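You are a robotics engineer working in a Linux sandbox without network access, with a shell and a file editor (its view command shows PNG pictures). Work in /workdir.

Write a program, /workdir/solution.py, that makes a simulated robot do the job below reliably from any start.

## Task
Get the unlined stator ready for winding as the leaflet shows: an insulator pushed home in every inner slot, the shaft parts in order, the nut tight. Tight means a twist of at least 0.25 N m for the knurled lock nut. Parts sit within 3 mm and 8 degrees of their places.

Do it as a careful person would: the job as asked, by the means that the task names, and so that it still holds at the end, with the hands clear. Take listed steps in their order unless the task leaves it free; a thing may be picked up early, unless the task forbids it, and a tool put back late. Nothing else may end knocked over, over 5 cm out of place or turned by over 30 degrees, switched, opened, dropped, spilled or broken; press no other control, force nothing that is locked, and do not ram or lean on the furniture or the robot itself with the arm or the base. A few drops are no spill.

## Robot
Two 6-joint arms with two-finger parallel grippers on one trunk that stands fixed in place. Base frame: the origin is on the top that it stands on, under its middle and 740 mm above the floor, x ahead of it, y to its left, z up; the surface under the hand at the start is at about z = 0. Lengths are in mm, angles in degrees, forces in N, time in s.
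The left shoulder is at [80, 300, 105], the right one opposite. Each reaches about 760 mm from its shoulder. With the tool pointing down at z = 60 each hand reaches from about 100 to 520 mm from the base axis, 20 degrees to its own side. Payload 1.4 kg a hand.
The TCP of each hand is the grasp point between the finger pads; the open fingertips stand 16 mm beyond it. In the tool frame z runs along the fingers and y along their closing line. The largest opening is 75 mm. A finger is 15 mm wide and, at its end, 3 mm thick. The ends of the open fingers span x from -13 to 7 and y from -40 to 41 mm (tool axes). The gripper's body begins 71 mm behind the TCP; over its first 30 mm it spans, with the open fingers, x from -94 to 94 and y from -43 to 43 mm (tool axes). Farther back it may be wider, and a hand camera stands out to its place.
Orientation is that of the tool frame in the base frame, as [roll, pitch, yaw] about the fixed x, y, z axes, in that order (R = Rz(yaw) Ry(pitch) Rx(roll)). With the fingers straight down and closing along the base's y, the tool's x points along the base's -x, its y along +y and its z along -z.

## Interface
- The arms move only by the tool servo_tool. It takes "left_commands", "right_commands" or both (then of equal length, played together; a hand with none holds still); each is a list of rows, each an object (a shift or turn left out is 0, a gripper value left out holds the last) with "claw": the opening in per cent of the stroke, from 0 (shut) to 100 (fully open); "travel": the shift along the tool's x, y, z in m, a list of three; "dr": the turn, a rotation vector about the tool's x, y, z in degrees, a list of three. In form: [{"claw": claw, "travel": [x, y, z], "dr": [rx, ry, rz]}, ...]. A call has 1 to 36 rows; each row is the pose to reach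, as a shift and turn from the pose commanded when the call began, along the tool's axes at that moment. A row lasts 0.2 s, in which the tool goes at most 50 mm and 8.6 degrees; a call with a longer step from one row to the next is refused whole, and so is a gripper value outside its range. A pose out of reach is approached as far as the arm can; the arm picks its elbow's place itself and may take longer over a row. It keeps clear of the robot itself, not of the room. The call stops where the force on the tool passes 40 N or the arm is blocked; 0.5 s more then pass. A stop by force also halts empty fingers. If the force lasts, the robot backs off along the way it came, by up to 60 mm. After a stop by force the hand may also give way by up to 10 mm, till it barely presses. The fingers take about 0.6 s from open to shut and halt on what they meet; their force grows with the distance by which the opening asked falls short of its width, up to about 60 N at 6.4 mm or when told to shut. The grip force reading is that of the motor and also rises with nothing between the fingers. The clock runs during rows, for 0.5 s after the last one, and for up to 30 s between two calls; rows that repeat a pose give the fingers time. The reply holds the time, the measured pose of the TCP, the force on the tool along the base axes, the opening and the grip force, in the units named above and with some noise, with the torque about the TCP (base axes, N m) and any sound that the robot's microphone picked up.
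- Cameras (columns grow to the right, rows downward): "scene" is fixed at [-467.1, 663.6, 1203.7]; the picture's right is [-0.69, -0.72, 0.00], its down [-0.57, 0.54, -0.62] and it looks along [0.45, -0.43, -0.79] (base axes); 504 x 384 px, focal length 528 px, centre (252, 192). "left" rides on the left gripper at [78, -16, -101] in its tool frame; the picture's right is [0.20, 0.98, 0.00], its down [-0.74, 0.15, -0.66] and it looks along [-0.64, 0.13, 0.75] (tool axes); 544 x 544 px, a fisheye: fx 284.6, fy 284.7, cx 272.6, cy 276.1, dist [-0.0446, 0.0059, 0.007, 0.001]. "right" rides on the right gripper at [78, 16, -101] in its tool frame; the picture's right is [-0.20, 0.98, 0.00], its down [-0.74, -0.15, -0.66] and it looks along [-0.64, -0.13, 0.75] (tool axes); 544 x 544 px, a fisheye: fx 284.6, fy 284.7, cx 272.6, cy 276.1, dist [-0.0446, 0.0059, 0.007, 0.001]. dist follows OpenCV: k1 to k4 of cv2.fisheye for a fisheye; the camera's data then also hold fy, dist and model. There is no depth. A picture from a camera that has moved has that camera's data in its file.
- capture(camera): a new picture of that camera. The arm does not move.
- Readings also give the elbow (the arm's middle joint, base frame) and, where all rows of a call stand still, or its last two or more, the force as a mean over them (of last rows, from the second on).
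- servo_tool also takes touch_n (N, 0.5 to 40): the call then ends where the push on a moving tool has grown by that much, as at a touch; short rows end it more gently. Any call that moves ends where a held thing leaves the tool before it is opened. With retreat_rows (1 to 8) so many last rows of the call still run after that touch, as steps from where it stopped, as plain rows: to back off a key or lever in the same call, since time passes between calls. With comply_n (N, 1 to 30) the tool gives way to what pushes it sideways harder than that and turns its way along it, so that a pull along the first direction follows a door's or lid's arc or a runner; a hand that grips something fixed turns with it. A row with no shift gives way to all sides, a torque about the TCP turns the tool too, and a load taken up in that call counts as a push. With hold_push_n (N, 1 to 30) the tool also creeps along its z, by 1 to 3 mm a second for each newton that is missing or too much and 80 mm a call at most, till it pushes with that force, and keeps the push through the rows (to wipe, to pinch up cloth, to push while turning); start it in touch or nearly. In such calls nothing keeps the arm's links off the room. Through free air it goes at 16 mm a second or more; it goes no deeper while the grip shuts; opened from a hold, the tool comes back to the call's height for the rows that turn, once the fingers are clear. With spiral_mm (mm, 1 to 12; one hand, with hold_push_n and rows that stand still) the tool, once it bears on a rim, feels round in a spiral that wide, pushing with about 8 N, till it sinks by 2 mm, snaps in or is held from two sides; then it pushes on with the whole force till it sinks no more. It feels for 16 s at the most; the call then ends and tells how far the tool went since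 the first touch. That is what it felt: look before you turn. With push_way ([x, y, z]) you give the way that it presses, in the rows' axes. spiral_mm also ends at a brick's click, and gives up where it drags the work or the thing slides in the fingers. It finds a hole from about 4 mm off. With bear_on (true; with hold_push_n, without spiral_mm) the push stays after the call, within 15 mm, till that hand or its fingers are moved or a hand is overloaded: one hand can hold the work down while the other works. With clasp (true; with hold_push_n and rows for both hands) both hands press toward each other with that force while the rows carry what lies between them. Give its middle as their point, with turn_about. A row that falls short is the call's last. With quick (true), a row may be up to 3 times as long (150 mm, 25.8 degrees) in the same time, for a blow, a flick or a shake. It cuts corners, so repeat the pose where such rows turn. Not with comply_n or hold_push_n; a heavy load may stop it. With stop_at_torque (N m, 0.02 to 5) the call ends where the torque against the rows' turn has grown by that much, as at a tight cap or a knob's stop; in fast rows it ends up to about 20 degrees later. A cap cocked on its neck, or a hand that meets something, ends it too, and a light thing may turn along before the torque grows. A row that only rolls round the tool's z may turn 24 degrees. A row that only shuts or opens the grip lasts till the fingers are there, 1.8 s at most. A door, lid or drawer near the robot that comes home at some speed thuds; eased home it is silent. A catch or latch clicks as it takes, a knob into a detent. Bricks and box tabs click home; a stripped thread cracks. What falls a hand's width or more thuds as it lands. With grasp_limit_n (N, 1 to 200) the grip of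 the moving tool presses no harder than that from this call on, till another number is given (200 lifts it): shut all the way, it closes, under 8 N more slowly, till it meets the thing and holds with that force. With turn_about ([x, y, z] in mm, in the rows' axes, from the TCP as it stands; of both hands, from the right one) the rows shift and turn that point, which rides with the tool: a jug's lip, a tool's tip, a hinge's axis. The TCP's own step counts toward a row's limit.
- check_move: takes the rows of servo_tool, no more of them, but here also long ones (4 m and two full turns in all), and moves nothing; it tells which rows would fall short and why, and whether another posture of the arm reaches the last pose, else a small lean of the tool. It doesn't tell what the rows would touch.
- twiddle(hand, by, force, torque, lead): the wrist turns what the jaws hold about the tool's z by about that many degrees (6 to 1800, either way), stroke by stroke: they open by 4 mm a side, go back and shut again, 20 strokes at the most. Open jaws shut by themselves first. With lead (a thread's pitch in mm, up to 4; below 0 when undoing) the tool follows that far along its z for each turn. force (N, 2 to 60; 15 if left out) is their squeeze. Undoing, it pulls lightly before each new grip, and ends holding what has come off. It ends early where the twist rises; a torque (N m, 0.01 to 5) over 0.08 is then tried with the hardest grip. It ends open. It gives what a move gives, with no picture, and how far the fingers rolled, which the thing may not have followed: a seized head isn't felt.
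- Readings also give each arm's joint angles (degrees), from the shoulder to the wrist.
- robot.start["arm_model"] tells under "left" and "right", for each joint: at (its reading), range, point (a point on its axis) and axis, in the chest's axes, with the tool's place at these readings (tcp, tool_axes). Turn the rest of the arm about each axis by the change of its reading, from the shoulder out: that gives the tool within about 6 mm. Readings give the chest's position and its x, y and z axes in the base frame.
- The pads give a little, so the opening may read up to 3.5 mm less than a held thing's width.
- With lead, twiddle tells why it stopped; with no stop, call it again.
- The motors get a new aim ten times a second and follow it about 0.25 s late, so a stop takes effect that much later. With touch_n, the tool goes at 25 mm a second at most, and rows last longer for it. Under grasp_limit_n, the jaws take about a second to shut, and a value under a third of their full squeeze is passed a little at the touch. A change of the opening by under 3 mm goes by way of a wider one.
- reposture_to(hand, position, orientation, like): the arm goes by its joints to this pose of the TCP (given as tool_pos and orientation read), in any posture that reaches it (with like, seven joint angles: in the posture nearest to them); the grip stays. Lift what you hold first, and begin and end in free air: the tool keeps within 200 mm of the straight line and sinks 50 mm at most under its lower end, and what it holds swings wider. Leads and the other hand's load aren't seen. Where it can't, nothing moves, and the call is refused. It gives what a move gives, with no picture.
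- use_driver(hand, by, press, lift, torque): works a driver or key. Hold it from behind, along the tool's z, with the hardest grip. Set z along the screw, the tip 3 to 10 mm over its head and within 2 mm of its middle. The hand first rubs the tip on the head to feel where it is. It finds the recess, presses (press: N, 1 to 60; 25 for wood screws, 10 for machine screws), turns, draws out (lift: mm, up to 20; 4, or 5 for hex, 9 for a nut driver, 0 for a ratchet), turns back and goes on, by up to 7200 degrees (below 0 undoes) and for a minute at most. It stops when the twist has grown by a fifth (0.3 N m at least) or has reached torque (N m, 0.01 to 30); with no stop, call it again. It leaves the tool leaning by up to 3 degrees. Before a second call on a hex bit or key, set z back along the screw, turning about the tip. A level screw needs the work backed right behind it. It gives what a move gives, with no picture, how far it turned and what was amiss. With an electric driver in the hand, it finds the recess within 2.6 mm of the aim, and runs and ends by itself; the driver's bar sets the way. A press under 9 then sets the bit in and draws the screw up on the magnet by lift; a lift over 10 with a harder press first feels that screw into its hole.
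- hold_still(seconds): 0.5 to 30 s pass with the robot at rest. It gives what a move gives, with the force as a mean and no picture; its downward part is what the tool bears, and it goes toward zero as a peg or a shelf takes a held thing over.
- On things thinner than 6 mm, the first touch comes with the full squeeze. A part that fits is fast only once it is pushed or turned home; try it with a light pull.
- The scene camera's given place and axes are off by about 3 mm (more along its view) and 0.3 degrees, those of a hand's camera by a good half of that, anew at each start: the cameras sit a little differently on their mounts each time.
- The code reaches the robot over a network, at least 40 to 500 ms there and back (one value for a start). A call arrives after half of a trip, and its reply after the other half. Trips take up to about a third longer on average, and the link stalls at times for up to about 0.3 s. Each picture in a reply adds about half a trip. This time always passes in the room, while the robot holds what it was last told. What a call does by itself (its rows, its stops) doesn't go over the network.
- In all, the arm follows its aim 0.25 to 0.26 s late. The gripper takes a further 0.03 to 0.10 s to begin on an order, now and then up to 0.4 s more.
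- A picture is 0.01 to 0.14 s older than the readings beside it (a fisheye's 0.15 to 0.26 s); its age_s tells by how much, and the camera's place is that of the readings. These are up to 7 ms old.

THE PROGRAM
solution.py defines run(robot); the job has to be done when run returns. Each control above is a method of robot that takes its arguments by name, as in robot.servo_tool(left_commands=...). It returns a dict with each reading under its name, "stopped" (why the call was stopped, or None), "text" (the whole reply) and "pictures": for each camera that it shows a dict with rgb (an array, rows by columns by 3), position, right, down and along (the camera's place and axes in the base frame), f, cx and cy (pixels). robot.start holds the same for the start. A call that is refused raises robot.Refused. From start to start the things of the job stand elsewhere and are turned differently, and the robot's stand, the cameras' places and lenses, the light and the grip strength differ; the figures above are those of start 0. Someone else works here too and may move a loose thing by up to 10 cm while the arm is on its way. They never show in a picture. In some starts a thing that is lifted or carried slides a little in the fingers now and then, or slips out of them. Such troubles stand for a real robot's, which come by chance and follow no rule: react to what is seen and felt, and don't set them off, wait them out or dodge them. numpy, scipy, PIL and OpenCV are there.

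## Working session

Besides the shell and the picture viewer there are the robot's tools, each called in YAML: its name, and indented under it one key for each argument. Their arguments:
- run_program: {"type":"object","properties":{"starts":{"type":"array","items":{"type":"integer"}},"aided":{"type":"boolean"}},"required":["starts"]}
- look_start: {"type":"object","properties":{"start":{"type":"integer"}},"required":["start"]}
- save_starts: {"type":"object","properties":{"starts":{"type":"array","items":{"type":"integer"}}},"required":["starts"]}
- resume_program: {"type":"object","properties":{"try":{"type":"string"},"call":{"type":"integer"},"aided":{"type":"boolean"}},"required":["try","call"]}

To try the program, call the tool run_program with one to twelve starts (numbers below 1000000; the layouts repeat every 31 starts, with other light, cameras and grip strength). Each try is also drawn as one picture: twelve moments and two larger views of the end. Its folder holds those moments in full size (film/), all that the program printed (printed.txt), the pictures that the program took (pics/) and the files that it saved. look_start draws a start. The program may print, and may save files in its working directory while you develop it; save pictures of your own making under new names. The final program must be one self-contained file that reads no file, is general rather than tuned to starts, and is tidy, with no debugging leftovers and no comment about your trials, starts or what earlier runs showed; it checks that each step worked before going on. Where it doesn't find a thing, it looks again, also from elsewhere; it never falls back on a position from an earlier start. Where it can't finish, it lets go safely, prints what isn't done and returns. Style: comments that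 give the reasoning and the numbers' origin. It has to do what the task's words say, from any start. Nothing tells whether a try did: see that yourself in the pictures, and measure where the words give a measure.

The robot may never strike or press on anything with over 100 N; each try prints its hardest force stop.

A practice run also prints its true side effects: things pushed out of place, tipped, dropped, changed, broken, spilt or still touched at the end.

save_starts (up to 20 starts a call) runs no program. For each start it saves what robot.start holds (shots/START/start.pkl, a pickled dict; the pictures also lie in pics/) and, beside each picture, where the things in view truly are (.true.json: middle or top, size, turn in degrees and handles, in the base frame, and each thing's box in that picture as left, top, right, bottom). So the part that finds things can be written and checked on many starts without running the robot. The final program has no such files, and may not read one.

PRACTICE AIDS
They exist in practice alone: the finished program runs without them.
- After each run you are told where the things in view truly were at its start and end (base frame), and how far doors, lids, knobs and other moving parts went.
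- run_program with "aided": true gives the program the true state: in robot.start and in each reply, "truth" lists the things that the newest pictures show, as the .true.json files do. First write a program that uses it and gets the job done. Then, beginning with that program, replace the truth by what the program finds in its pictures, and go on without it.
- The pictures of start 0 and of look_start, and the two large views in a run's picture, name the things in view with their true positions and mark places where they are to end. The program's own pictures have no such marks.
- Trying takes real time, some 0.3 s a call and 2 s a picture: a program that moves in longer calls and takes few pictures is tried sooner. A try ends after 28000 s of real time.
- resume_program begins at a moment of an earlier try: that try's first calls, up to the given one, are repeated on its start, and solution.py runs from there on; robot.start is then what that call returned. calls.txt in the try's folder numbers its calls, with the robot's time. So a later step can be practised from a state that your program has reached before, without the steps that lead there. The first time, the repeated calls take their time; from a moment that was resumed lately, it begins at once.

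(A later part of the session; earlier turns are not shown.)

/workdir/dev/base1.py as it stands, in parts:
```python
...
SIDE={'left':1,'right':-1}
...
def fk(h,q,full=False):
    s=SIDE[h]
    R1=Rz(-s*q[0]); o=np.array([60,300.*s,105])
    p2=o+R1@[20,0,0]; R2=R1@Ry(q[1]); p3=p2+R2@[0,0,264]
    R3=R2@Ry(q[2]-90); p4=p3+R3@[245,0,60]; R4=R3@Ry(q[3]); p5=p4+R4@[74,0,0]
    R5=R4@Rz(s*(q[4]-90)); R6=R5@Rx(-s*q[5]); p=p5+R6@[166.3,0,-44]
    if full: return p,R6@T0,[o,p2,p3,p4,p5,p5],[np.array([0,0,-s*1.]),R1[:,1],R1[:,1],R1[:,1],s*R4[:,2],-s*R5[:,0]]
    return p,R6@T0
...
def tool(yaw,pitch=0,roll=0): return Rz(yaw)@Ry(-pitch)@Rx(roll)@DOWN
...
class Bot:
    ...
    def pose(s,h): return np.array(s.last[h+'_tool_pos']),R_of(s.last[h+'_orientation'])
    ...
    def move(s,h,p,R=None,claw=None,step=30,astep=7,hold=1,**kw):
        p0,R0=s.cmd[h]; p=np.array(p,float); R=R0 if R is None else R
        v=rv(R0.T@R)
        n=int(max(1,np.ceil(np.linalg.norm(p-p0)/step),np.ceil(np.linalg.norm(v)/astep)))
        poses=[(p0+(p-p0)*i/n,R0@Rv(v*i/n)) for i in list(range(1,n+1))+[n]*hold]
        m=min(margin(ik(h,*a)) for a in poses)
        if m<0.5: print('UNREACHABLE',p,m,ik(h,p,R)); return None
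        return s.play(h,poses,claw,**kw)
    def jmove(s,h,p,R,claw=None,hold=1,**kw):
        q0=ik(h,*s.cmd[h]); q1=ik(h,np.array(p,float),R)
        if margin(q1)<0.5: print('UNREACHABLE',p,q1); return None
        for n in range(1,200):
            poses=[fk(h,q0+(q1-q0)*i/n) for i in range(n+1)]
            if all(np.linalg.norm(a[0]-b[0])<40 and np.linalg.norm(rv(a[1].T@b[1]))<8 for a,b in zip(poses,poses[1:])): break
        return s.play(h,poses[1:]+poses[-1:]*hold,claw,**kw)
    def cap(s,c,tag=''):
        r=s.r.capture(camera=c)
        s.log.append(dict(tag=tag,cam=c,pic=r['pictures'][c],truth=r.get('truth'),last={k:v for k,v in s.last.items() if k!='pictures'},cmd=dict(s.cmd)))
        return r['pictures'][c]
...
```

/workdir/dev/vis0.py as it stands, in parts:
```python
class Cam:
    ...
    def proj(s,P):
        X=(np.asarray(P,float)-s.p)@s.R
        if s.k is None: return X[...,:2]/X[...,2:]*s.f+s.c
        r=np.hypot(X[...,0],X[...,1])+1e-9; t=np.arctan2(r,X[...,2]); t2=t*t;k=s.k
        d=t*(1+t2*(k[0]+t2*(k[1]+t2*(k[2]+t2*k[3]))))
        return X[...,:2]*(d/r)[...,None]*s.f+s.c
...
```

```bash
cd /workdir; cat > tmp/cov.py <<'E'
exec(open('dev/base1.py').read());exec(open('dev/vis0.py').read())
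def mount(h):
    s=SIDE[h];M=np.array([[0.2030*s,-0.7385,-0.6430],[0.9792,0.1535*s,0.1328*s],[0,-0.6566,0.7543]]);u,_,v=np.linalg.svd(M)
    return np.array([78,-16*s,-101.]),u@v
d=pickle.load(open('shots/0/start.pkl','rb'));pic=d['pictures']['left']
V=[(45,0,85,80,90,0),(55,0,88,84,100,-80),(25,5,80,84,100,-85),(-15,5,80,84,100,-85),(-55,5,80,84,100,-85),(-95,5,80,84,100,-85),
   (55,5,80,84,80,85),(15,5,80,84,80,85),(-25,5,80,84,80,85),(-65,5,80,84,80,85),(5,5,80,84,90,0)]
a=np.arange(-50,550,4.);b=np.arange(-700,720,4.);X,Y=np.meshgrid(a[::-1],b[::-1],indexing='ij');P=np.dstack([X,Y,0*X+20])
cnt=np.zeros(X.shape);best=np.full(X.shape,999.)
for h in SIDE:
  for q in V:
    p,R=fk(h,np.array(q,float));mp,mR=mount(h);c=Cam(pic,p+R@mp,R@mR)
    if h=='left':print(q,p,c.p,c.R[:,2])
    uv=c.proj(P);D=np.linalg.norm(P-c.p,axis=2)
    ok=(np.hypot(uv[...,0]-272,uv[...,1]-276)<290)&(uv[...,1]>5)&(uv[...,1]<225)&(uv[...,0]>5)&(uv[...,0]<539)&(D<400)
    cnt+=ok;best=np.where(ok,np.minimum(best,D),best)
im=cv2.applyColorMap(np.clip(cnt*50,0,255).astype(np.uint8),cv2.COLORMAP_JET);im=cv2.resize(im,None,fx=3,fy=3,interpolation=0)
import json
for s in range(31):
  for c in ['scene','left','right']:
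    for t in json.load(open(f'shots/{s}/pics/000_{c}.true.json'))['things']:
        cv2.circle(im,(int((716-t['centre'][1])*.75),int((546-t['centre'][0])*.75)),2,(255,255,255) if 'insul' in t['name'] else (0,0,0),-1)
cv2.imwrite('tmp/a.png',im)
E
python3 tmp/cov.py; python3 -c "
import pickle,cv2,numpy as np
ims=[]
for s in range(0,31):
    d=pickle.load(open(f'shots/{s}/start.pkl','rb'))
    ims.append(cv2.resize(d['pictures']['left' if s%2 else 'right']['rgb'][::-1,::-1,::-1][200:],None,fx=.58,fy=.58,interpolation=cv2.INTER_AREA))
cv2.imwrite('tmp/b.png',np.vstack([np.hstack(ims[i:i+6]) for i in range(0,30,6)]))"
```

```text
(45, 0, 85, 80, 90, 0) [256.95 103.05 206.62] [173.88 163.49 284.  ] [ 0.67 -0.48 -0.56]
(55, 0, 88, 84, 100, -80) [283.36 105.75 208.44] [303.11 174.09 315.59] [-0.18 -0.56 -0.81]
(25, 5, 80, 84, 100, -85) [382.28 229.21 222.46] [366.91 299.95 328.76] [ 0.11 -0.59 -0.8 ]
(-15, 5, 80, 84, 100, -85) [352.38 452.93 222.46] [295.14 497.23 328.76] [ 0.46 -0.38 -0.8 ]
(-55, 5, 80, 84, 100, -85) [185.68 605.09 222.46] [113.35 602.23 328.76] [ 0.6  0.  -0.8]
(-95, 5, 80, 84, 100, -85) [-39.83 614.5  222.46] [-93.41 565.81 328.76] [ 0.46  0.39 -0.8 ]
(55, 5, 80, 84, 80, 85) [185.68  -5.09 222.46] [128.99 -29.37 335.32] [ 0.47  0.22 -0.85]
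(15, 5, 80, 84, 80, 85) [352.38 147.07 222.46] [324.56  92.04 335.32] [ 0.22  0.47 -0.85]
(-25, 5, 80, 84, 80, 85) [382.28 370.79 222.46] [396.34 310.75 335.32] [-0.14  0.5  -0.85]
(-65, 5, 80, 84, 80, 85) [261.38 561.38 222.46] [310.74 524.43 335.32] [-0.43  0.3  -0.85]
(5, 5, 80, 84, 90, 0) [343.42 275.2  204.84] [246.56 267.62 289.1 ] [ 0.78  0.06 -0.62]
```

View /workdir/tmp/a.png

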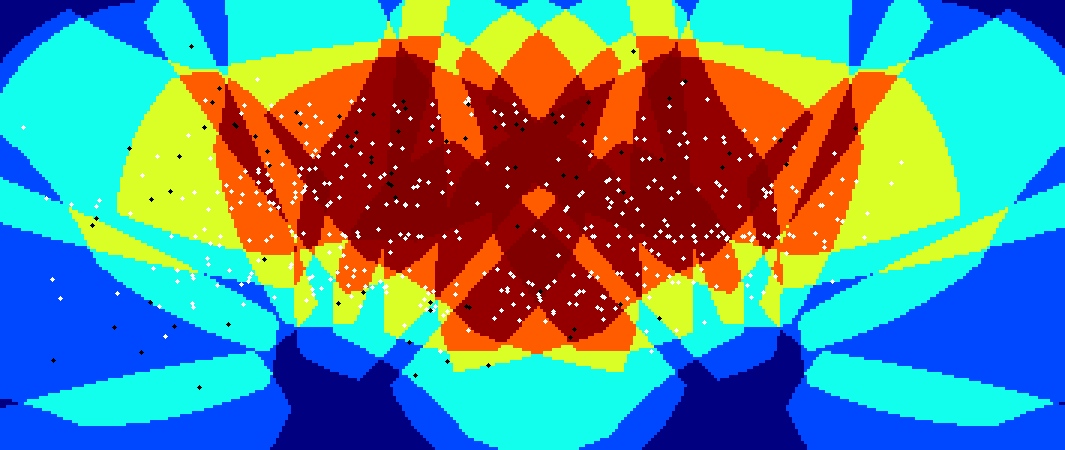

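View /workdir/tmp/b.png

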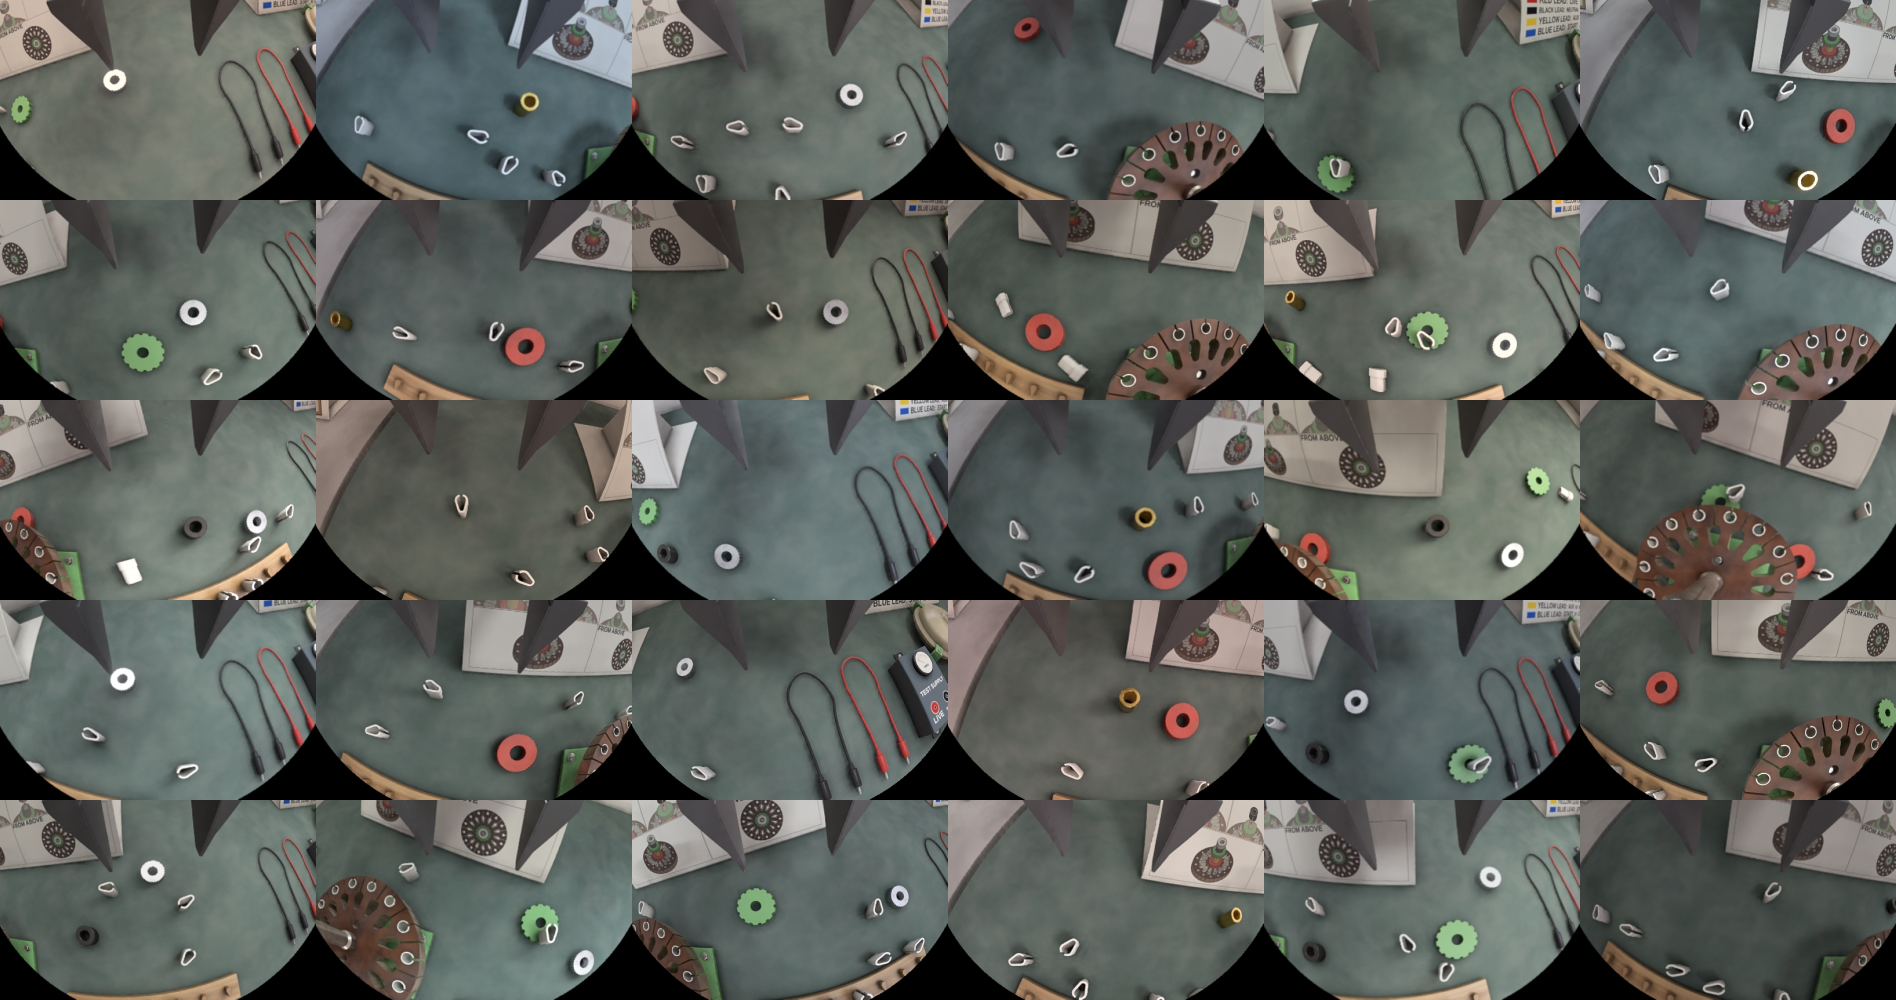

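```bash
cd /workdir; mkdir -p src; cat > src/a_geometry.py <<'E'
import itertools
import math

import cv2
import numpy as np
from scipy.optimize import least_squares
from scipy.spatial.transform import Rotation

# Lengths are in mm and angles in degrees throughout.

# ---------------------------------------------------------------- geometry

UP = np.array([0.0, 0.0, 1.0])
DOWN = np.diag([-1.0, 1.0, -1.0])      # tool axes with the fingers straight down


def rot_x(a):
    c, s = math.cos(math.radians(a)), math.sin(math.radians(a))
    return np.array([[1, 0, 0], [0, c, -s], [0, s, c]])


def rot_y(a):
    c, s = math.cos(math.radians(a)), math.sin(math.radians(a))
    return np.array([[c, 0, s], [0, 1, 0], [-s, 0, c]])


def rot_z(a):
    c, s = math.cos(math.radians(a)), math.sin(math.radians(a))
    return np.array([[c, -s, 0], [s, c, 0], [0, 0, 1]])


def from_rotvec(v):
    return cv2.Rodrigues(np.radians(np.asarray(v, float)))[0]


def to_rotvec(R):
    return Rotation.from_matrix(R).as_rotvec(degrees=True)


def norm(v):
    return float(np.linalg.norm(v))


def wrap(a, period=360.0):
    return (a + period / 2) % period - period / 2


def heading(v):
    return math.degrees(math.atan2(v[1], v[0]))


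def polar(radius, angle):
    a = np.radians(angle)
    return np.stack([radius * np.cos(a), radius * np.sin(a), 0 * a * radius], -1)


class Pose:
    """A rigid frame: place p and axes R (as columns)."""

    def __init__(self, p, R=np.eye(3)):
        self.p, self.R = np.array(p, float), R

    def __mul__(self, other):
        return Pose(self.p + self.R @ other.p, self.R @ other.R)

    def inv(self):
        return Pose(-self.R.T @ self.p, self.R.T)

    def out(self, points):
        """Points given in this frame, in the parent frame."""
        return np.asarray(points, float) @ self.R.T + self.p

    def into(self, points):
        return (np.asarray(points, float) - self.p) @ self.R

    def moved(self, shift):
        return Pose(self.p + shift, self.R)

    def nudged(self, x):
        """Shifted by x[:3] and turned about its own origin by the rotation vector x[3:]."""
        return Pose(self.p + x[:3], from_rotvec(x[3:6]) @ self.R)

    def toward(self, other, t):
        turn = from_rotvec(t * to_rotvec(other.R @ self.R.T))
        return Pose(self.p + t * (other.p - self.p), turn @ self.R)

    def apart(self, other):
        return norm(self.p - other.p), norm(to_rotvec(self.R @ other.R.T))


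# -------------------------------------------------------------- kinematics
# Link lengths and joint ranges are those of robot.start["arm_model"], taken at the
# readings (0, 0, 90, 0, 90, 0). The two arms mirror each other; side is +1 for the left.

JOINT_LOW = np.array([-148.0, -88, 2, -88, 2, -118])
JOINT_HIGH = np.array([173.0, 118, 175, 88, 178, 118])
FLANGE = np.array([[0, 0, 1.0], [0, 1, 0], [-1, 0, 0]])


def shoulder(side):
    return np.array([60.0, 300.0 * side, 105.0])


def chain(side, q):
    """The tool's pose, a point on each joint's axis, and the axes."""
    R1 = rot_z(-side * q[0])
    p2 = shoulder(side) + 20 * R1[:, 0]
    p3 = p2 + 264 * (R1 @ rot_y(q[1]))[:, 2]
    p4 = p3 + R1 @ rot_y(q[1] + q[2] - 90) @ [245, 0, 60]
    R4 = R1 @ rot_y(q[1] + q[2] + q[3] - 90)
    p5 = p4 + 74 * R4[:, 0]
    R5 = R4 @ rot_z(side * (q[4] - 90))
    R6 = R5 @ rot_x(-side * q[5])
    axes = [-side * UP, R1[:, 1], R1[:, 1], R1[:, 1], side * R4[:, 2], -side * R5[:, 0]]
    return (Pose(p5 + R6 @ [166.3, 0, -44], R6 @ FLANGE),
            np.array([shoulder(side), p2, p3, p4, p5, p5]), np.array(axes))


def forward(side, q):
    return chain(side, q)[0]


def inverse(side, pose):
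    """Joint angles (elbow up) for a tool pose, or None if it lies too far off."""
    wrist = pose.p - 166.3 * pose.R[:, 2] - 44 * pose.R[:, 0] - shoulder(side)
    azimuth = heading(wrist)
    M = rot_z(-azimuth) @ pose.R @ FLANGE.T
    pitch = wrap(heading([M[0, 0], -M[2, 0]]) - 90) + 90
    sway = math.degrees(math.asin(max(-1.0, min(1.0, M[1, 0]))))
    M = rot_z(-sway) @ rot_y(-pitch) @ M
    r = math.hypot(wrist[0], wrist[1]) - 20 - 74 * math.cos(math.radians(pitch))
    z = wrist[2] + 74 * math.sin(math.radians(pitch))
    span = math.hypot(r, z)
    cosine = (264 ** 2 + span ** 2 - 245 ** 2 - 60 ** 2) / (2 * 264 * span)
    if abs(cosine) > 1:
        return None
    q2 = math.atan2(r, z) - math.acos(cosine)
    forearm = heading([r - 264 * math.sin(q2), 264 * math.cos(q2) - z]) + heading([245, 60])
    q2 = math.degrees(q2)
    return np.array([-side * azimuth, q2, forearm - q2 + 90, pitch - forearm,
                     90 + side * sway, -side * heading([M[1, 1], M[2, 1]])])


def joint_room(q):
    """Degrees left before the nearest end of a joint's range."""
    return -180.0 if q is None else float(min((q - JOINT_LOW).min(), (JOINT_HIGH - q).min()))


def camera_mount(side):
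    """The hand camera in the tool frame, as specified."""
    u, _, v = np.linalg.svd([[0.2030 * side, -0.7385, -0.6430],
                             [0.9792, 0.1535 * side, 0.1328 * side],
                             [0.0, -0.6566, 0.7543]])
    return Pose([78.0, -16.0 * side, -101.0], u @ v)


E
cat > dev/hooks.py <<'E'


# ---- development only ----
import pickle as _pickle, time as _time
np.set_printoptions(suppress=True, precision=2, linewidth=170)
class _Spy:
    def __init__(s, robot):
        s._r = robot; s.start = robot.start; s.Refused = robot.Refused; s.log = []; s.n = 0; s.f = open('log.pkl', 'wb'); s.tag = ''
        s._dump(dict(call='start', n=0, reply=s._strip(robot.start)))
    def _strip(s, r):
        r = dict(r)
        if 'pictures' in r: r['pictures'] = {c: dict(p, rgb=cv2.imencode('.jpg', p['rgb'][:, :, ::-1], [cv2.IMWRITE_JPEG_QUALITY, 98, cv2.IMWRITE_JPEG_SAMPLING_FACTOR, cv2.IMWRITE_JPEG_SAMPLING_FACTOR_444])[1]) for c, p in r['pictures'].items()}
        return r
    def _dump(s, e): _pickle.dump(e, s.f); s.f.flush()
    def note(s, **kw): s._dump(dict(call='note', n=s.n, **kw))
    def __getattr__(s, name):
        f = getattr(s._r, name)
        def g(**kw):
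            t = _time.time(); r = f(**kw); s.n += 1
            s._dump(dict(call=name, n=s.n, args=kw, reply=s._strip(r), real=_time.time() - t, tag=s.tag))
            return r
        return g
E
cat > dev/load.py <<'E'
import pickle,cv2,numpy as np,glob
np.set_printoptions(suppress=True, precision=2, linewidth=170)
def load(run,pics=True):
    if not isinstance(run,str): run=glob.glob('/workdir/runs/%03d_*'%run)[0]
    out=[];f=open(run+'/log.pkl','rb')
    while True:
        try: e=pickle.load(f)
        except EOFError: break
        if pics:
          for c,p in e.get('reply',{}).get('pictures',{}).items(): p['rgb']=np.ascontiguousarray(cv2.imdecode(p['rgb'],1)[:,:,::-1])
        out.append(e)
    return out
def sheet(ims,cols,path='/workdir/tmp/a.png',scale=1,rgb=True):
    ims=[cv2.resize(i,None,fx=scale,fy=scale,interpolation=cv2.INTER_AREA if scale<1 else cv2.INTER_CUBIC) if scale!=1 else i for i in ims]
    ims=[np.dstack([i]*3) if i.ndim==2 else i for i in ims]
    H=max(i.shape[0] for i in ims);W=max(i.shape[1] for i in ims)
    ims=[np.pad(np.clip(i,0,255).astype(np.uint8),((0,H-i.shape[0]),(0,W-i.shape[1]),(0,0))) for i in ims]
    while len(ims)%cols: ims.append(ims[0]*0)
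    im=np.vstack([np.hstack(ims[i:i+cols]) for i in range(0,len(ims),cols)])
    cv2.imwrite(path,im[:,:,::-1] if rgb else im)
E
cat > tmp/cov2.py <<'E'
import re
s=open('tmp/cov.py').read()
s=re.sub(r'V=\[.*?\]\n','''V=[(0,0,85,80,90,0),(40,0,85,80,90,0),(62,0,85,84,85,85),(25,10,75,84,85,85),(-15,10,75,84,85,85),(-55,10,75,84,85,85),(-50,-10,92,84,90,0),
(-85,-12,96,84,90,-85),(-45,-12,96,84,90,-85),(-5,-12,96,84,90,-85),(35,-12,96,84,90,-85),(70,-12,96,84,90,-85)]
''',s,flags=re.S,count=1)
exec(s)
E
python3 tmp/cov2.py
```

```text
(0, 0, 85, 80, 90, 0) [338.53 300.   206.62] [237.05 284.   284.  ] [ 0.82  0.13 -0.56]
(40, 0, 85, 80, 90, 0) [273.37 120.96 206.62] [185.34 173.94 284.  ] [ 0.71 -0.42 -0.56]
(62, 0, 85, 84, 85, 85) [149.52   7.74 217.88] [ 82.31 -14.93 325.16] [ 0.55  0.2  -0.81]
(25, 10, 75, 84, 85, 85) [348.93 101.1  213.87] [308.89  42.54 321.15] [ 0.32  0.5  -0.81]
(-15, 10, 75, 84, 85, 85) [409.18 333.35 213.87] [416.15 262.76 321.15] [-0.07  0.58 -0.81]
(-55, 10, 75, 84, 85, 85) [306.05 550.   213.87] [356.77 500.4  321.15] [-0.43  0.4  -0.81]
(-50, -10, 92, 84, 90, 0) [203.9  471.49 214.7 ] [151.8  384.51 293.83] [ 0.42  0.7  -0.58]
(-85, -12, 96, 84, 90, -85) [ 38.01 551.58 212.67] [-41.78 515.16 306.73] [ 0.66  0.29 -0.7 ]
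(-45, -12, 96, 84, 90, -85) [204.87 506.86 212.67] [120.34 530.24 306.73] [ 0.69 -0.2  -0.7 ]
(-5, -12, 96, 84, 90, -85) [303.94 365.34 212.67] [254.22 437.59 306.73] [ 0.39 -0.6  -0.7 ]
(35, -12, 96, 84, 90, -85) [288.87 193.25 212.67] [297.22 280.56 306.73] [-0.08 -0.71 -0.7 ]
(70, -12, 96, 84, 90, -85) [186.25  81.28 212.67] [243.17 148.01 306.73] [-0.47 -0.54 -0.7 ]
```

View /workdir/tmp/a.png

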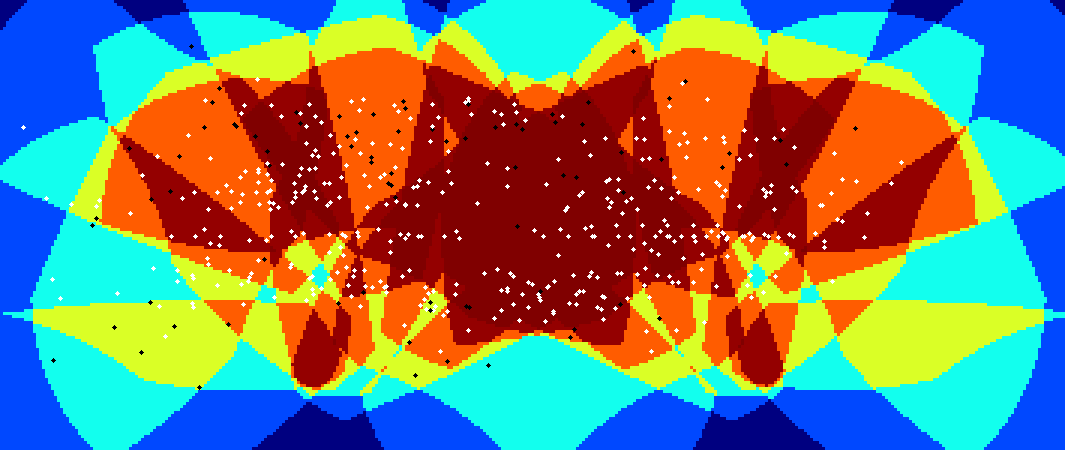

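```bash
cd /workdir; cat > dev/exp5.py <<'E'
V=[(0,0,85,80,90,0),(40,0,85,80,90,0),(62,0,85,84,85,85),(25,10,75,84,85,85),(-15,10,75,84,85,85),(-55,10,75,84,85,85),(-50,-10,92,84,90,0),
(-85,-12,96,84,90,-85),(-45,-12,96,84,90,-85),(-5,-12,96,84,90,-85),(35,-12,96,84,90,-85),(70,-12,96,84,90,-85)]
def run(robot):
    robot=_Spy(robot)
    b=Bot(robot);t0=time.time()
    for h in SIDE:
        p,R=b.pose(h); b.move(h,[p[0]-10,p[1],148],DOWN,quiet=True,hold=0); b.move(h,[p[0]-20,p[1],205],tool(0,18),quiet=True,hold=0)
    b.jmove('right',*fk('right',[-25,-5,88,82,90,0]),quiet=True)
    for h in SIDE:
        for q in V:
            b.jmove(h,*fk(h,np.array(q,float)),hold=2,quiet=True,claw=100); b.cap(h)
        b.jmove(h,*fk(h,[-25,-5,88,82,90,0]),quiet=True)
    print('real',time.time()-t0,time.time())
E
cat dev/base1.py dev/hooks.py dev/exp5.py > solution.py
```

```text
(no output)
```

run_program:
  starts: [2,9,17,25]
  aided: true

```text
start 2: the program ran to its end; ended at 90 s after 55 calls; force stops 0; side effects: none; picture: runs/008_start2/film.png
truly, at the start (base frame, mm): slot insulator middle [313.0, 360.0, 16.0], turned -59.0 degrees; slot insulator middle [209.0, 277.0, 16.0], turned -126.0 degrees; slot insulator middle [163.0, 219.0, 16.0], turned -45.0 degrees; slot insulator middle [234.0, 171.0, 28.0], turned -5.0 degrees; slot insulator middle [147.0, 150.0, 16.0], turned -6.0 degrees; slot insulator middle [228.0, 103.0, 28.0], turned -5.0 degrees; slot insulator middle [182.0, -113.0, 16.0], turned -102.0 degrees; slot insulator middle [334.0, -140.0, 16.0], turned -94.0 degrees; slot insulator middle [282.0, -179.0, 16.0], turned 7.0 degrees; slot insulator middle [361.0, -224.0, 16.0], turned -86.0 degrees; slot insulator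 middle [271.0, -270.0, 16.0], turned -172.0 degrees; slot insulator middle [360.0, -292.0, 16.0], turned 68.0 degrees; slot insulator middle [304.0, -426.0, 16.0], turned 105.0 degrees; red hub guard middle [373.0, 20.0, 6.0], turned 173.0 degrees; brass shaft spacer middle [200.0, 364.0, 17.0], turned 146.0 degrees; green index plate middle [96.0, -45.0, 5.0], turned 99.0 degrees
truly, at the end (base frame, mm): slot insulator middle [313.0, 360.0, 16.0], turned -59.0 degrees; slot insulator middle [138.0, 310.0, 16.0], turned 15.0 degrees; slot insulator middle [209.0, 277.0, 16.0], turned -126.0 degrees; slot insulator middle [163.0, 219.0, 16.0], turned -45.0 degrees; slot insulator middle [234.0, 171.0, 28.0], turned -5.0 degrees; slot insulator middle [147.0, 150.0, 16.0], turned -6.0 degrees; slot insulator middle [228.0, 103.0, 28.0], turned -5.0 degrees; slot insulator middle [182.0, -113.0, 16.0], turned -102.0 degrees; slot insulator middle [334.0, -140.0, 16.0], turned -94.0 degrees; slot insulator middle [282.0, -179.0, 16.0], turned 7.0 degrees; slot insulator middle [361.0, -224.0, 16.0], turned -86.0 degrees; slot insulator middle [271.0, -270.0, 16.0], turned -172.0 degrees; slot insulator middle [360.0, -292.0, 16.0], turned 68.0 degrees; slot insulator middle [304.0, -426.0, 16.0], turned 105.0 degrees; red hub guard middle [373.0, 20.0, 6.0], turned 173.0 degrees; brass shaft spacer middle [200.0, 364.0, 17.0], turned 146.0 degrees
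real 135.89223217964172 1797965708.951881

start 9: the program ran to its end; ended at 84 s after 55 calls; force stops 0; side effects: none; picture: runs/008_start9/film.png
truly, at the start (base frame, mm): slot insulator middle [262.0, 542.0, 16.0], turned 79.0 degrees; slot insulator middle [186.0, 480.0, 16.0], turned -92.0 degrees; slot insulator middle [240.0, 443.0, 28.0], turned 3.0 degrees; slot insulator middle [186.0, 410.0, 16.0], turned -98.0 degrees; slot insulator middle [335.0, 435.0, 6.0], turned -41.0 degrees; slot insulator middle [292.0, 310.0, 6.0], turned -23.0 degrees; slot insulator middle [131.0, 119.0, 16.0], turned 154.0 degrees; slot insulator middle [328.0, 66.0, 16.0], turned -177.0 degrees; slot insulator middle [171.0, -23.0, 28.0], turned -31.0 degrees; slot insulator middle [153.0, -52.0, 28.0], turned -31.0 degrees; slot insulator middle [136.0, -81.0, 28.0], turned -31.0 degrees; slot insulator middle [295.0, -166.0, 11.0], turned 20.0 degrees; slot insulator middle [371.0, -177.0, 16.0], turned 115.0 degrees; red hub guard middle [325.0, 357.0, 6.0], turned -106.0 degrees; brass shaft spacer middle [143.0, 516.0, 17.0], turned 172.0 degrees; green index plate middle [312.0, -35.0, 5.0], turned -84.0 degrees
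truly, at the end (base frame, mm): slot insulator middle [262.0, 542.0, 16.0], turned 79.0 degrees; slot insulator middle [186.0, 480.0, 16.0], turned -92.0 degrees; slot insulator middle [240.0, 443.0, 28.0], turned 3.0 degrees; slot insulator middle [186.0, 410.0, 16.0], turned -98.0 degrees; slot insulator middle [335.0, 435.0, 6.0], turned -41.0 degrees; slot insulator middle [161.0, 263.0, 16.0], turned 108.0 degrees; slot insulator middle [131.0, 119.0, 16.0], turned 154.0 degrees; slot insulator middle [328.0, 66.0, 16.0], turned -177.0 degrees; slot insulator middle [171.0, -23.0, 28.0], turned -31.0 degrees; slot insulator middle [153.0, -52.0, 28.0], turned -31.0 degrees; slot insulator middle [136.0, -81.0, 28.0], turned -31.0 degrees; slot insulator middle [295.0, -166.0, 11.0], turned 20.0 degrees; slot insulator middle [371.0, -177.0, 16.0], turned 115.0 degrees; red hub guard middle [325.0, 357.0, 6.0], turned -106.0 degrees; brass shaft spacer middle [143.0, 516.0, 17.0], turned 172.0 degrees; green index plate middle [312.0, -35.0, 5.0], turned -84.0 degrees
real 138.6410927772522 1797965710.5020723

start 17: the program ran to its end; ended at 91 s after 55 calls; force stops 0; side effects: none; picture: runs/008_start17/film.png
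truly, at the start (base frame, mm): slot insulator middle [148.0, 636.0, 16.0], turned -114.0 degrees; slot insulator middle [279.0, 583.0, 16.0], turned -64.0 degrees; slot insulator middle [188.0, 511.0, 16.0], turned -157.0 degrees; slot insulator middle [231.0, 488.0, 28.0], turned 0.0 degrees; slot insulator middle [176.0, 384.0, 16.0], turned -26.0 degrees; slot insulator middle [391.0, 295.0, 26.0], turned 136.0 degrees; slot insulator middle [297.0, 159.0, 16.0], turned 74.0 degrees; slot insulator middle [125.0, 125.0, 28.0], turned -4.0 degrees; slot insulator middle [394.0, 88.0, 16.0], turned 14.0 degrees; slot insulator middle [121.0, 57.0, 28.0], turned -4.0 degrees; slot insulator middle [119.0, 23.0, 28.0], turned -4.0 degrees; slot insulator middle [117.0, -11.0, 28.0], turned -4.0 degrees; slot insulator middle [307.0, -96.0, 16.0], turned -86.0 degrees; red hub guard middle [315.0, 194.0, 6.0], turned -151.0 degrees; brass shaft spacer middle [76.0, 528.0, 17.0], turned 166.0 degrees; green index plate middle [381.0, 315.0, 5.0], turned 179.0 degrees
truly, at the end (base frame, mm): slot insulator middle [148.0, 636.0, 16.0], turned -114.0 degrees; slot insulator middle [279.0, 583.0, 16.0], turned -64.0 degrees; slot insulator middle [176.0, 384.0, 16.0], turned -26.0 degrees; slot insulator middle [297.0, 159.0, 16.0], turned 74.0 degrees; slot insulator middle [125.0, 125.0, 28.0], turned -4.0 degrees; slot insulator middle [394.0, 88.0, 16.0], turned 14.0 degrees; slot insulator middle [121.0, 57.0, 28.0], turned -4.0 degrees; slot insulator middle [119.0, 23.0, 28.0], turned -4.0 degrees; slot insulator middle [117.0, -11.0, 28.0], turned -4.0 degrees; slot insulator middle [307.0, -96.0, 16.0], turned -86.0 degrees; red hub guard middle [315.0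, 194.0, 6.0], turned -151.0 degrees; brass shaft spacer middle [76.0, 528.0, 17.0], turned 166.0 degrees; black shaft collar middle [360.0, -73.0, 10.0], turned 43.0 degrees; knurled lock nut middle [253.0, 77.0, 7.0], turned -103.0 degrees; unlined stator middle [285.0, 289.0, 92.0], turned -90.0 degrees; red test plug middle [252.0, -326.0, 6.0], turned -90.0 degrees
real 137.66726064682007 1797965711.1426768

start 25: the program ran to its end; ended at 76 s after 55 calls; force stops 0; side effects: none; picture: runs/008_start25/film.png
truly, at the start (base frame, mm): slot insulator middle [366.0, 726.0, 16.0], turned -7.0 degrees; slot insulator middle [376.0, 685.0, 16.0], turned -154.0 degrees; slot insulator middle [173.0, 646.0, 16.0], turned -99.0 degrees; slot insulator middle [282.0, 654.0, 28.0], turned -13.0 degrees; slot insulator middle [274.0, 621.0, 28.0], turned -13.0 degrees; slot insulator middle [137.0, 503.0, 16.0], turned 0.0 degrees; slot insulator middle [165.0, 426.0, 16.0], turned -20.0 degrees; slot insulator middle [406.0, 390.0, 16.0], turned 126.0 degrees; slot insulator middle [353.0, 195.0, 26.0], turned -1.0 degrees; slot insulator middle [240.0, 212.0, 28.0], turned -136.0 degrees; slot insulator middle [231.0, 158.0, 28.0], turned 0.0 degrees; slot insulator middle [231.0, 124.0, 28.0], turned 0.0 degrees; slot insulator middle [275.0, 80.0, 16.0], turned 17.0 degrees; slot insulator middle [300.0, -13.0, 16.0], turned 145.0 degrees; red hub guard middle [66.0, 645.0, 6.0], turned 178.0 degrees; brass shaft spacer middle [29.0, 450.0, 17.0], turned 64.0 degrees
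truly, at the end (base frame, mm): slot insulator middle [366.0, 726.0, 16.0], turned -7.0 degrees; slot insulator middle [376.0, 685.0, 16.0], turned -154.0 degrees; slot insulator middle [173.0, 646.0, 16.0], turned -99.0 degrees; slot insulator middle [282.0, 654.0, 28.0], turned -13.0 degrees; slot insulator middle [274.0, 621.0, 28.0], turned -13.0 degrees; slot insulator middle [137.0, 503.0, 16.0], turned 0.0 degrees; slot insulator middle [165.0, 426.0, 16.0], turned -20.0 degrees; slot insulator middle [406.0, 390.0, 16.0], turned 126.0 degrees; slot insulator middle [353.0, 195.0, 26.0], turned -1.0 degrees; slot insulator middle [240.0, 212.0, 28.0], turned -136.0 degrees; slot insulator middle [231.0, 158.0, 28.0], turned 0.0 degrees; slot insulator middle [231.0, 124.0, 28.0], turned 0.0 degrees; slot insulator middle [275.0, 80.0, 16.0], turned 17.0 degrees; slot insulator middle [300.0, -13.0, 16.0], turned 145.0 degrees; red hub guard middle [66.0, 645.0, 6.0], turned 178.0 degrees; brass shaft spacer middle [29.0, 450.0, 17.0], turned 64.0 degrees
real 125.5484504699707 1797965697.5157351
```

```bash
cd /workdir; tail -n1 runs/*/printed.txt | tail -n 12; du -sh runs; df -h /workdir
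```

```text
==> runs/008_start17/printed.txt <==
real 137.66726064682007 1797965711.1426768

==> runs/008_start2/printed.txt <==
real 135.89223217964172 1797965708.951881

==> runs/008_start25/printed.txt <==
real 125.5484504699707 1797965697.5157351

==> runs/008_start9/printed.txt <==
real 138.6410927772522 1797965710.5020723
232M	runs
Filesystem      Size  Used Avail Use% Mounted on
/dev/vda        252G  1.7G   80G   3% /
```

```bash
cd /workdir; cat > tmp/t.py <<'E'
exec(open('dev/load.py').read())
seen={}
for s in (2,9,17,25):
    L=load(f'runs/008_start{s}')
    for e in L:
        for t in e['reply'].get('truth',[]):
            if not any(k in t['name'] for k in('insul','hub','brass','index')): seen[(s,t['name'])]=t
    print({c:np.mean([e['real'] for e in L if e['call']==c]) for c in('capture','servo_tool')})
    if s==25: sheet([e['reply']['pictures']['left']['rgb'][::-1,::-1] for e in L if e['call']=='capture' and 'left' in e['reply']['pictures']],4,scale=.8)
for k,t in seen.items():
    if 'stator' in k[1] or k[0]==17: print(k[0],t)
E
python3 tmp/t.py
```

```text
{'capture': np.float64(2.4640812476476035), 'servo_tool': np.float64(2.4680580785197597)}
{'capture': np.float64(2.4521177609761557), 'servo_tool': np.float64(2.565899449010049)}
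{'capture': np.float64(2.466865321000417), 'servo_tool': np.float64(2.522335821582425)}
{'capture': np.float64(2.138102730115255), 'servo_tool': np.float64(2.385149509676041)}
17 {'name': 'black shaft collar', 'centre': [360.0, -73.0, 10.0], 'size': [30.0, 29.0, 20.0], 'yaw': 43.0, 'tilt': 0, 'foot_top_z': [0.0, 20.0]}
17 {'name': 'knurled lock nut', 'centre': [253.0, 77.0, 7.0], 'size': [36.0, 34.0, 14.0], 'yaw': -103.0, 'tilt': 0, 'foot_top_z': [0.0, 14.0]}
17 {'name': 'unlined stator', 'centre': [285.0, 289.0, 92.0], 'size': [152.0, 152.0, 145.0], 'yaw': -90.0, 'tilt': 0, 'foot_top_z': [19.0, 164.0]}
```

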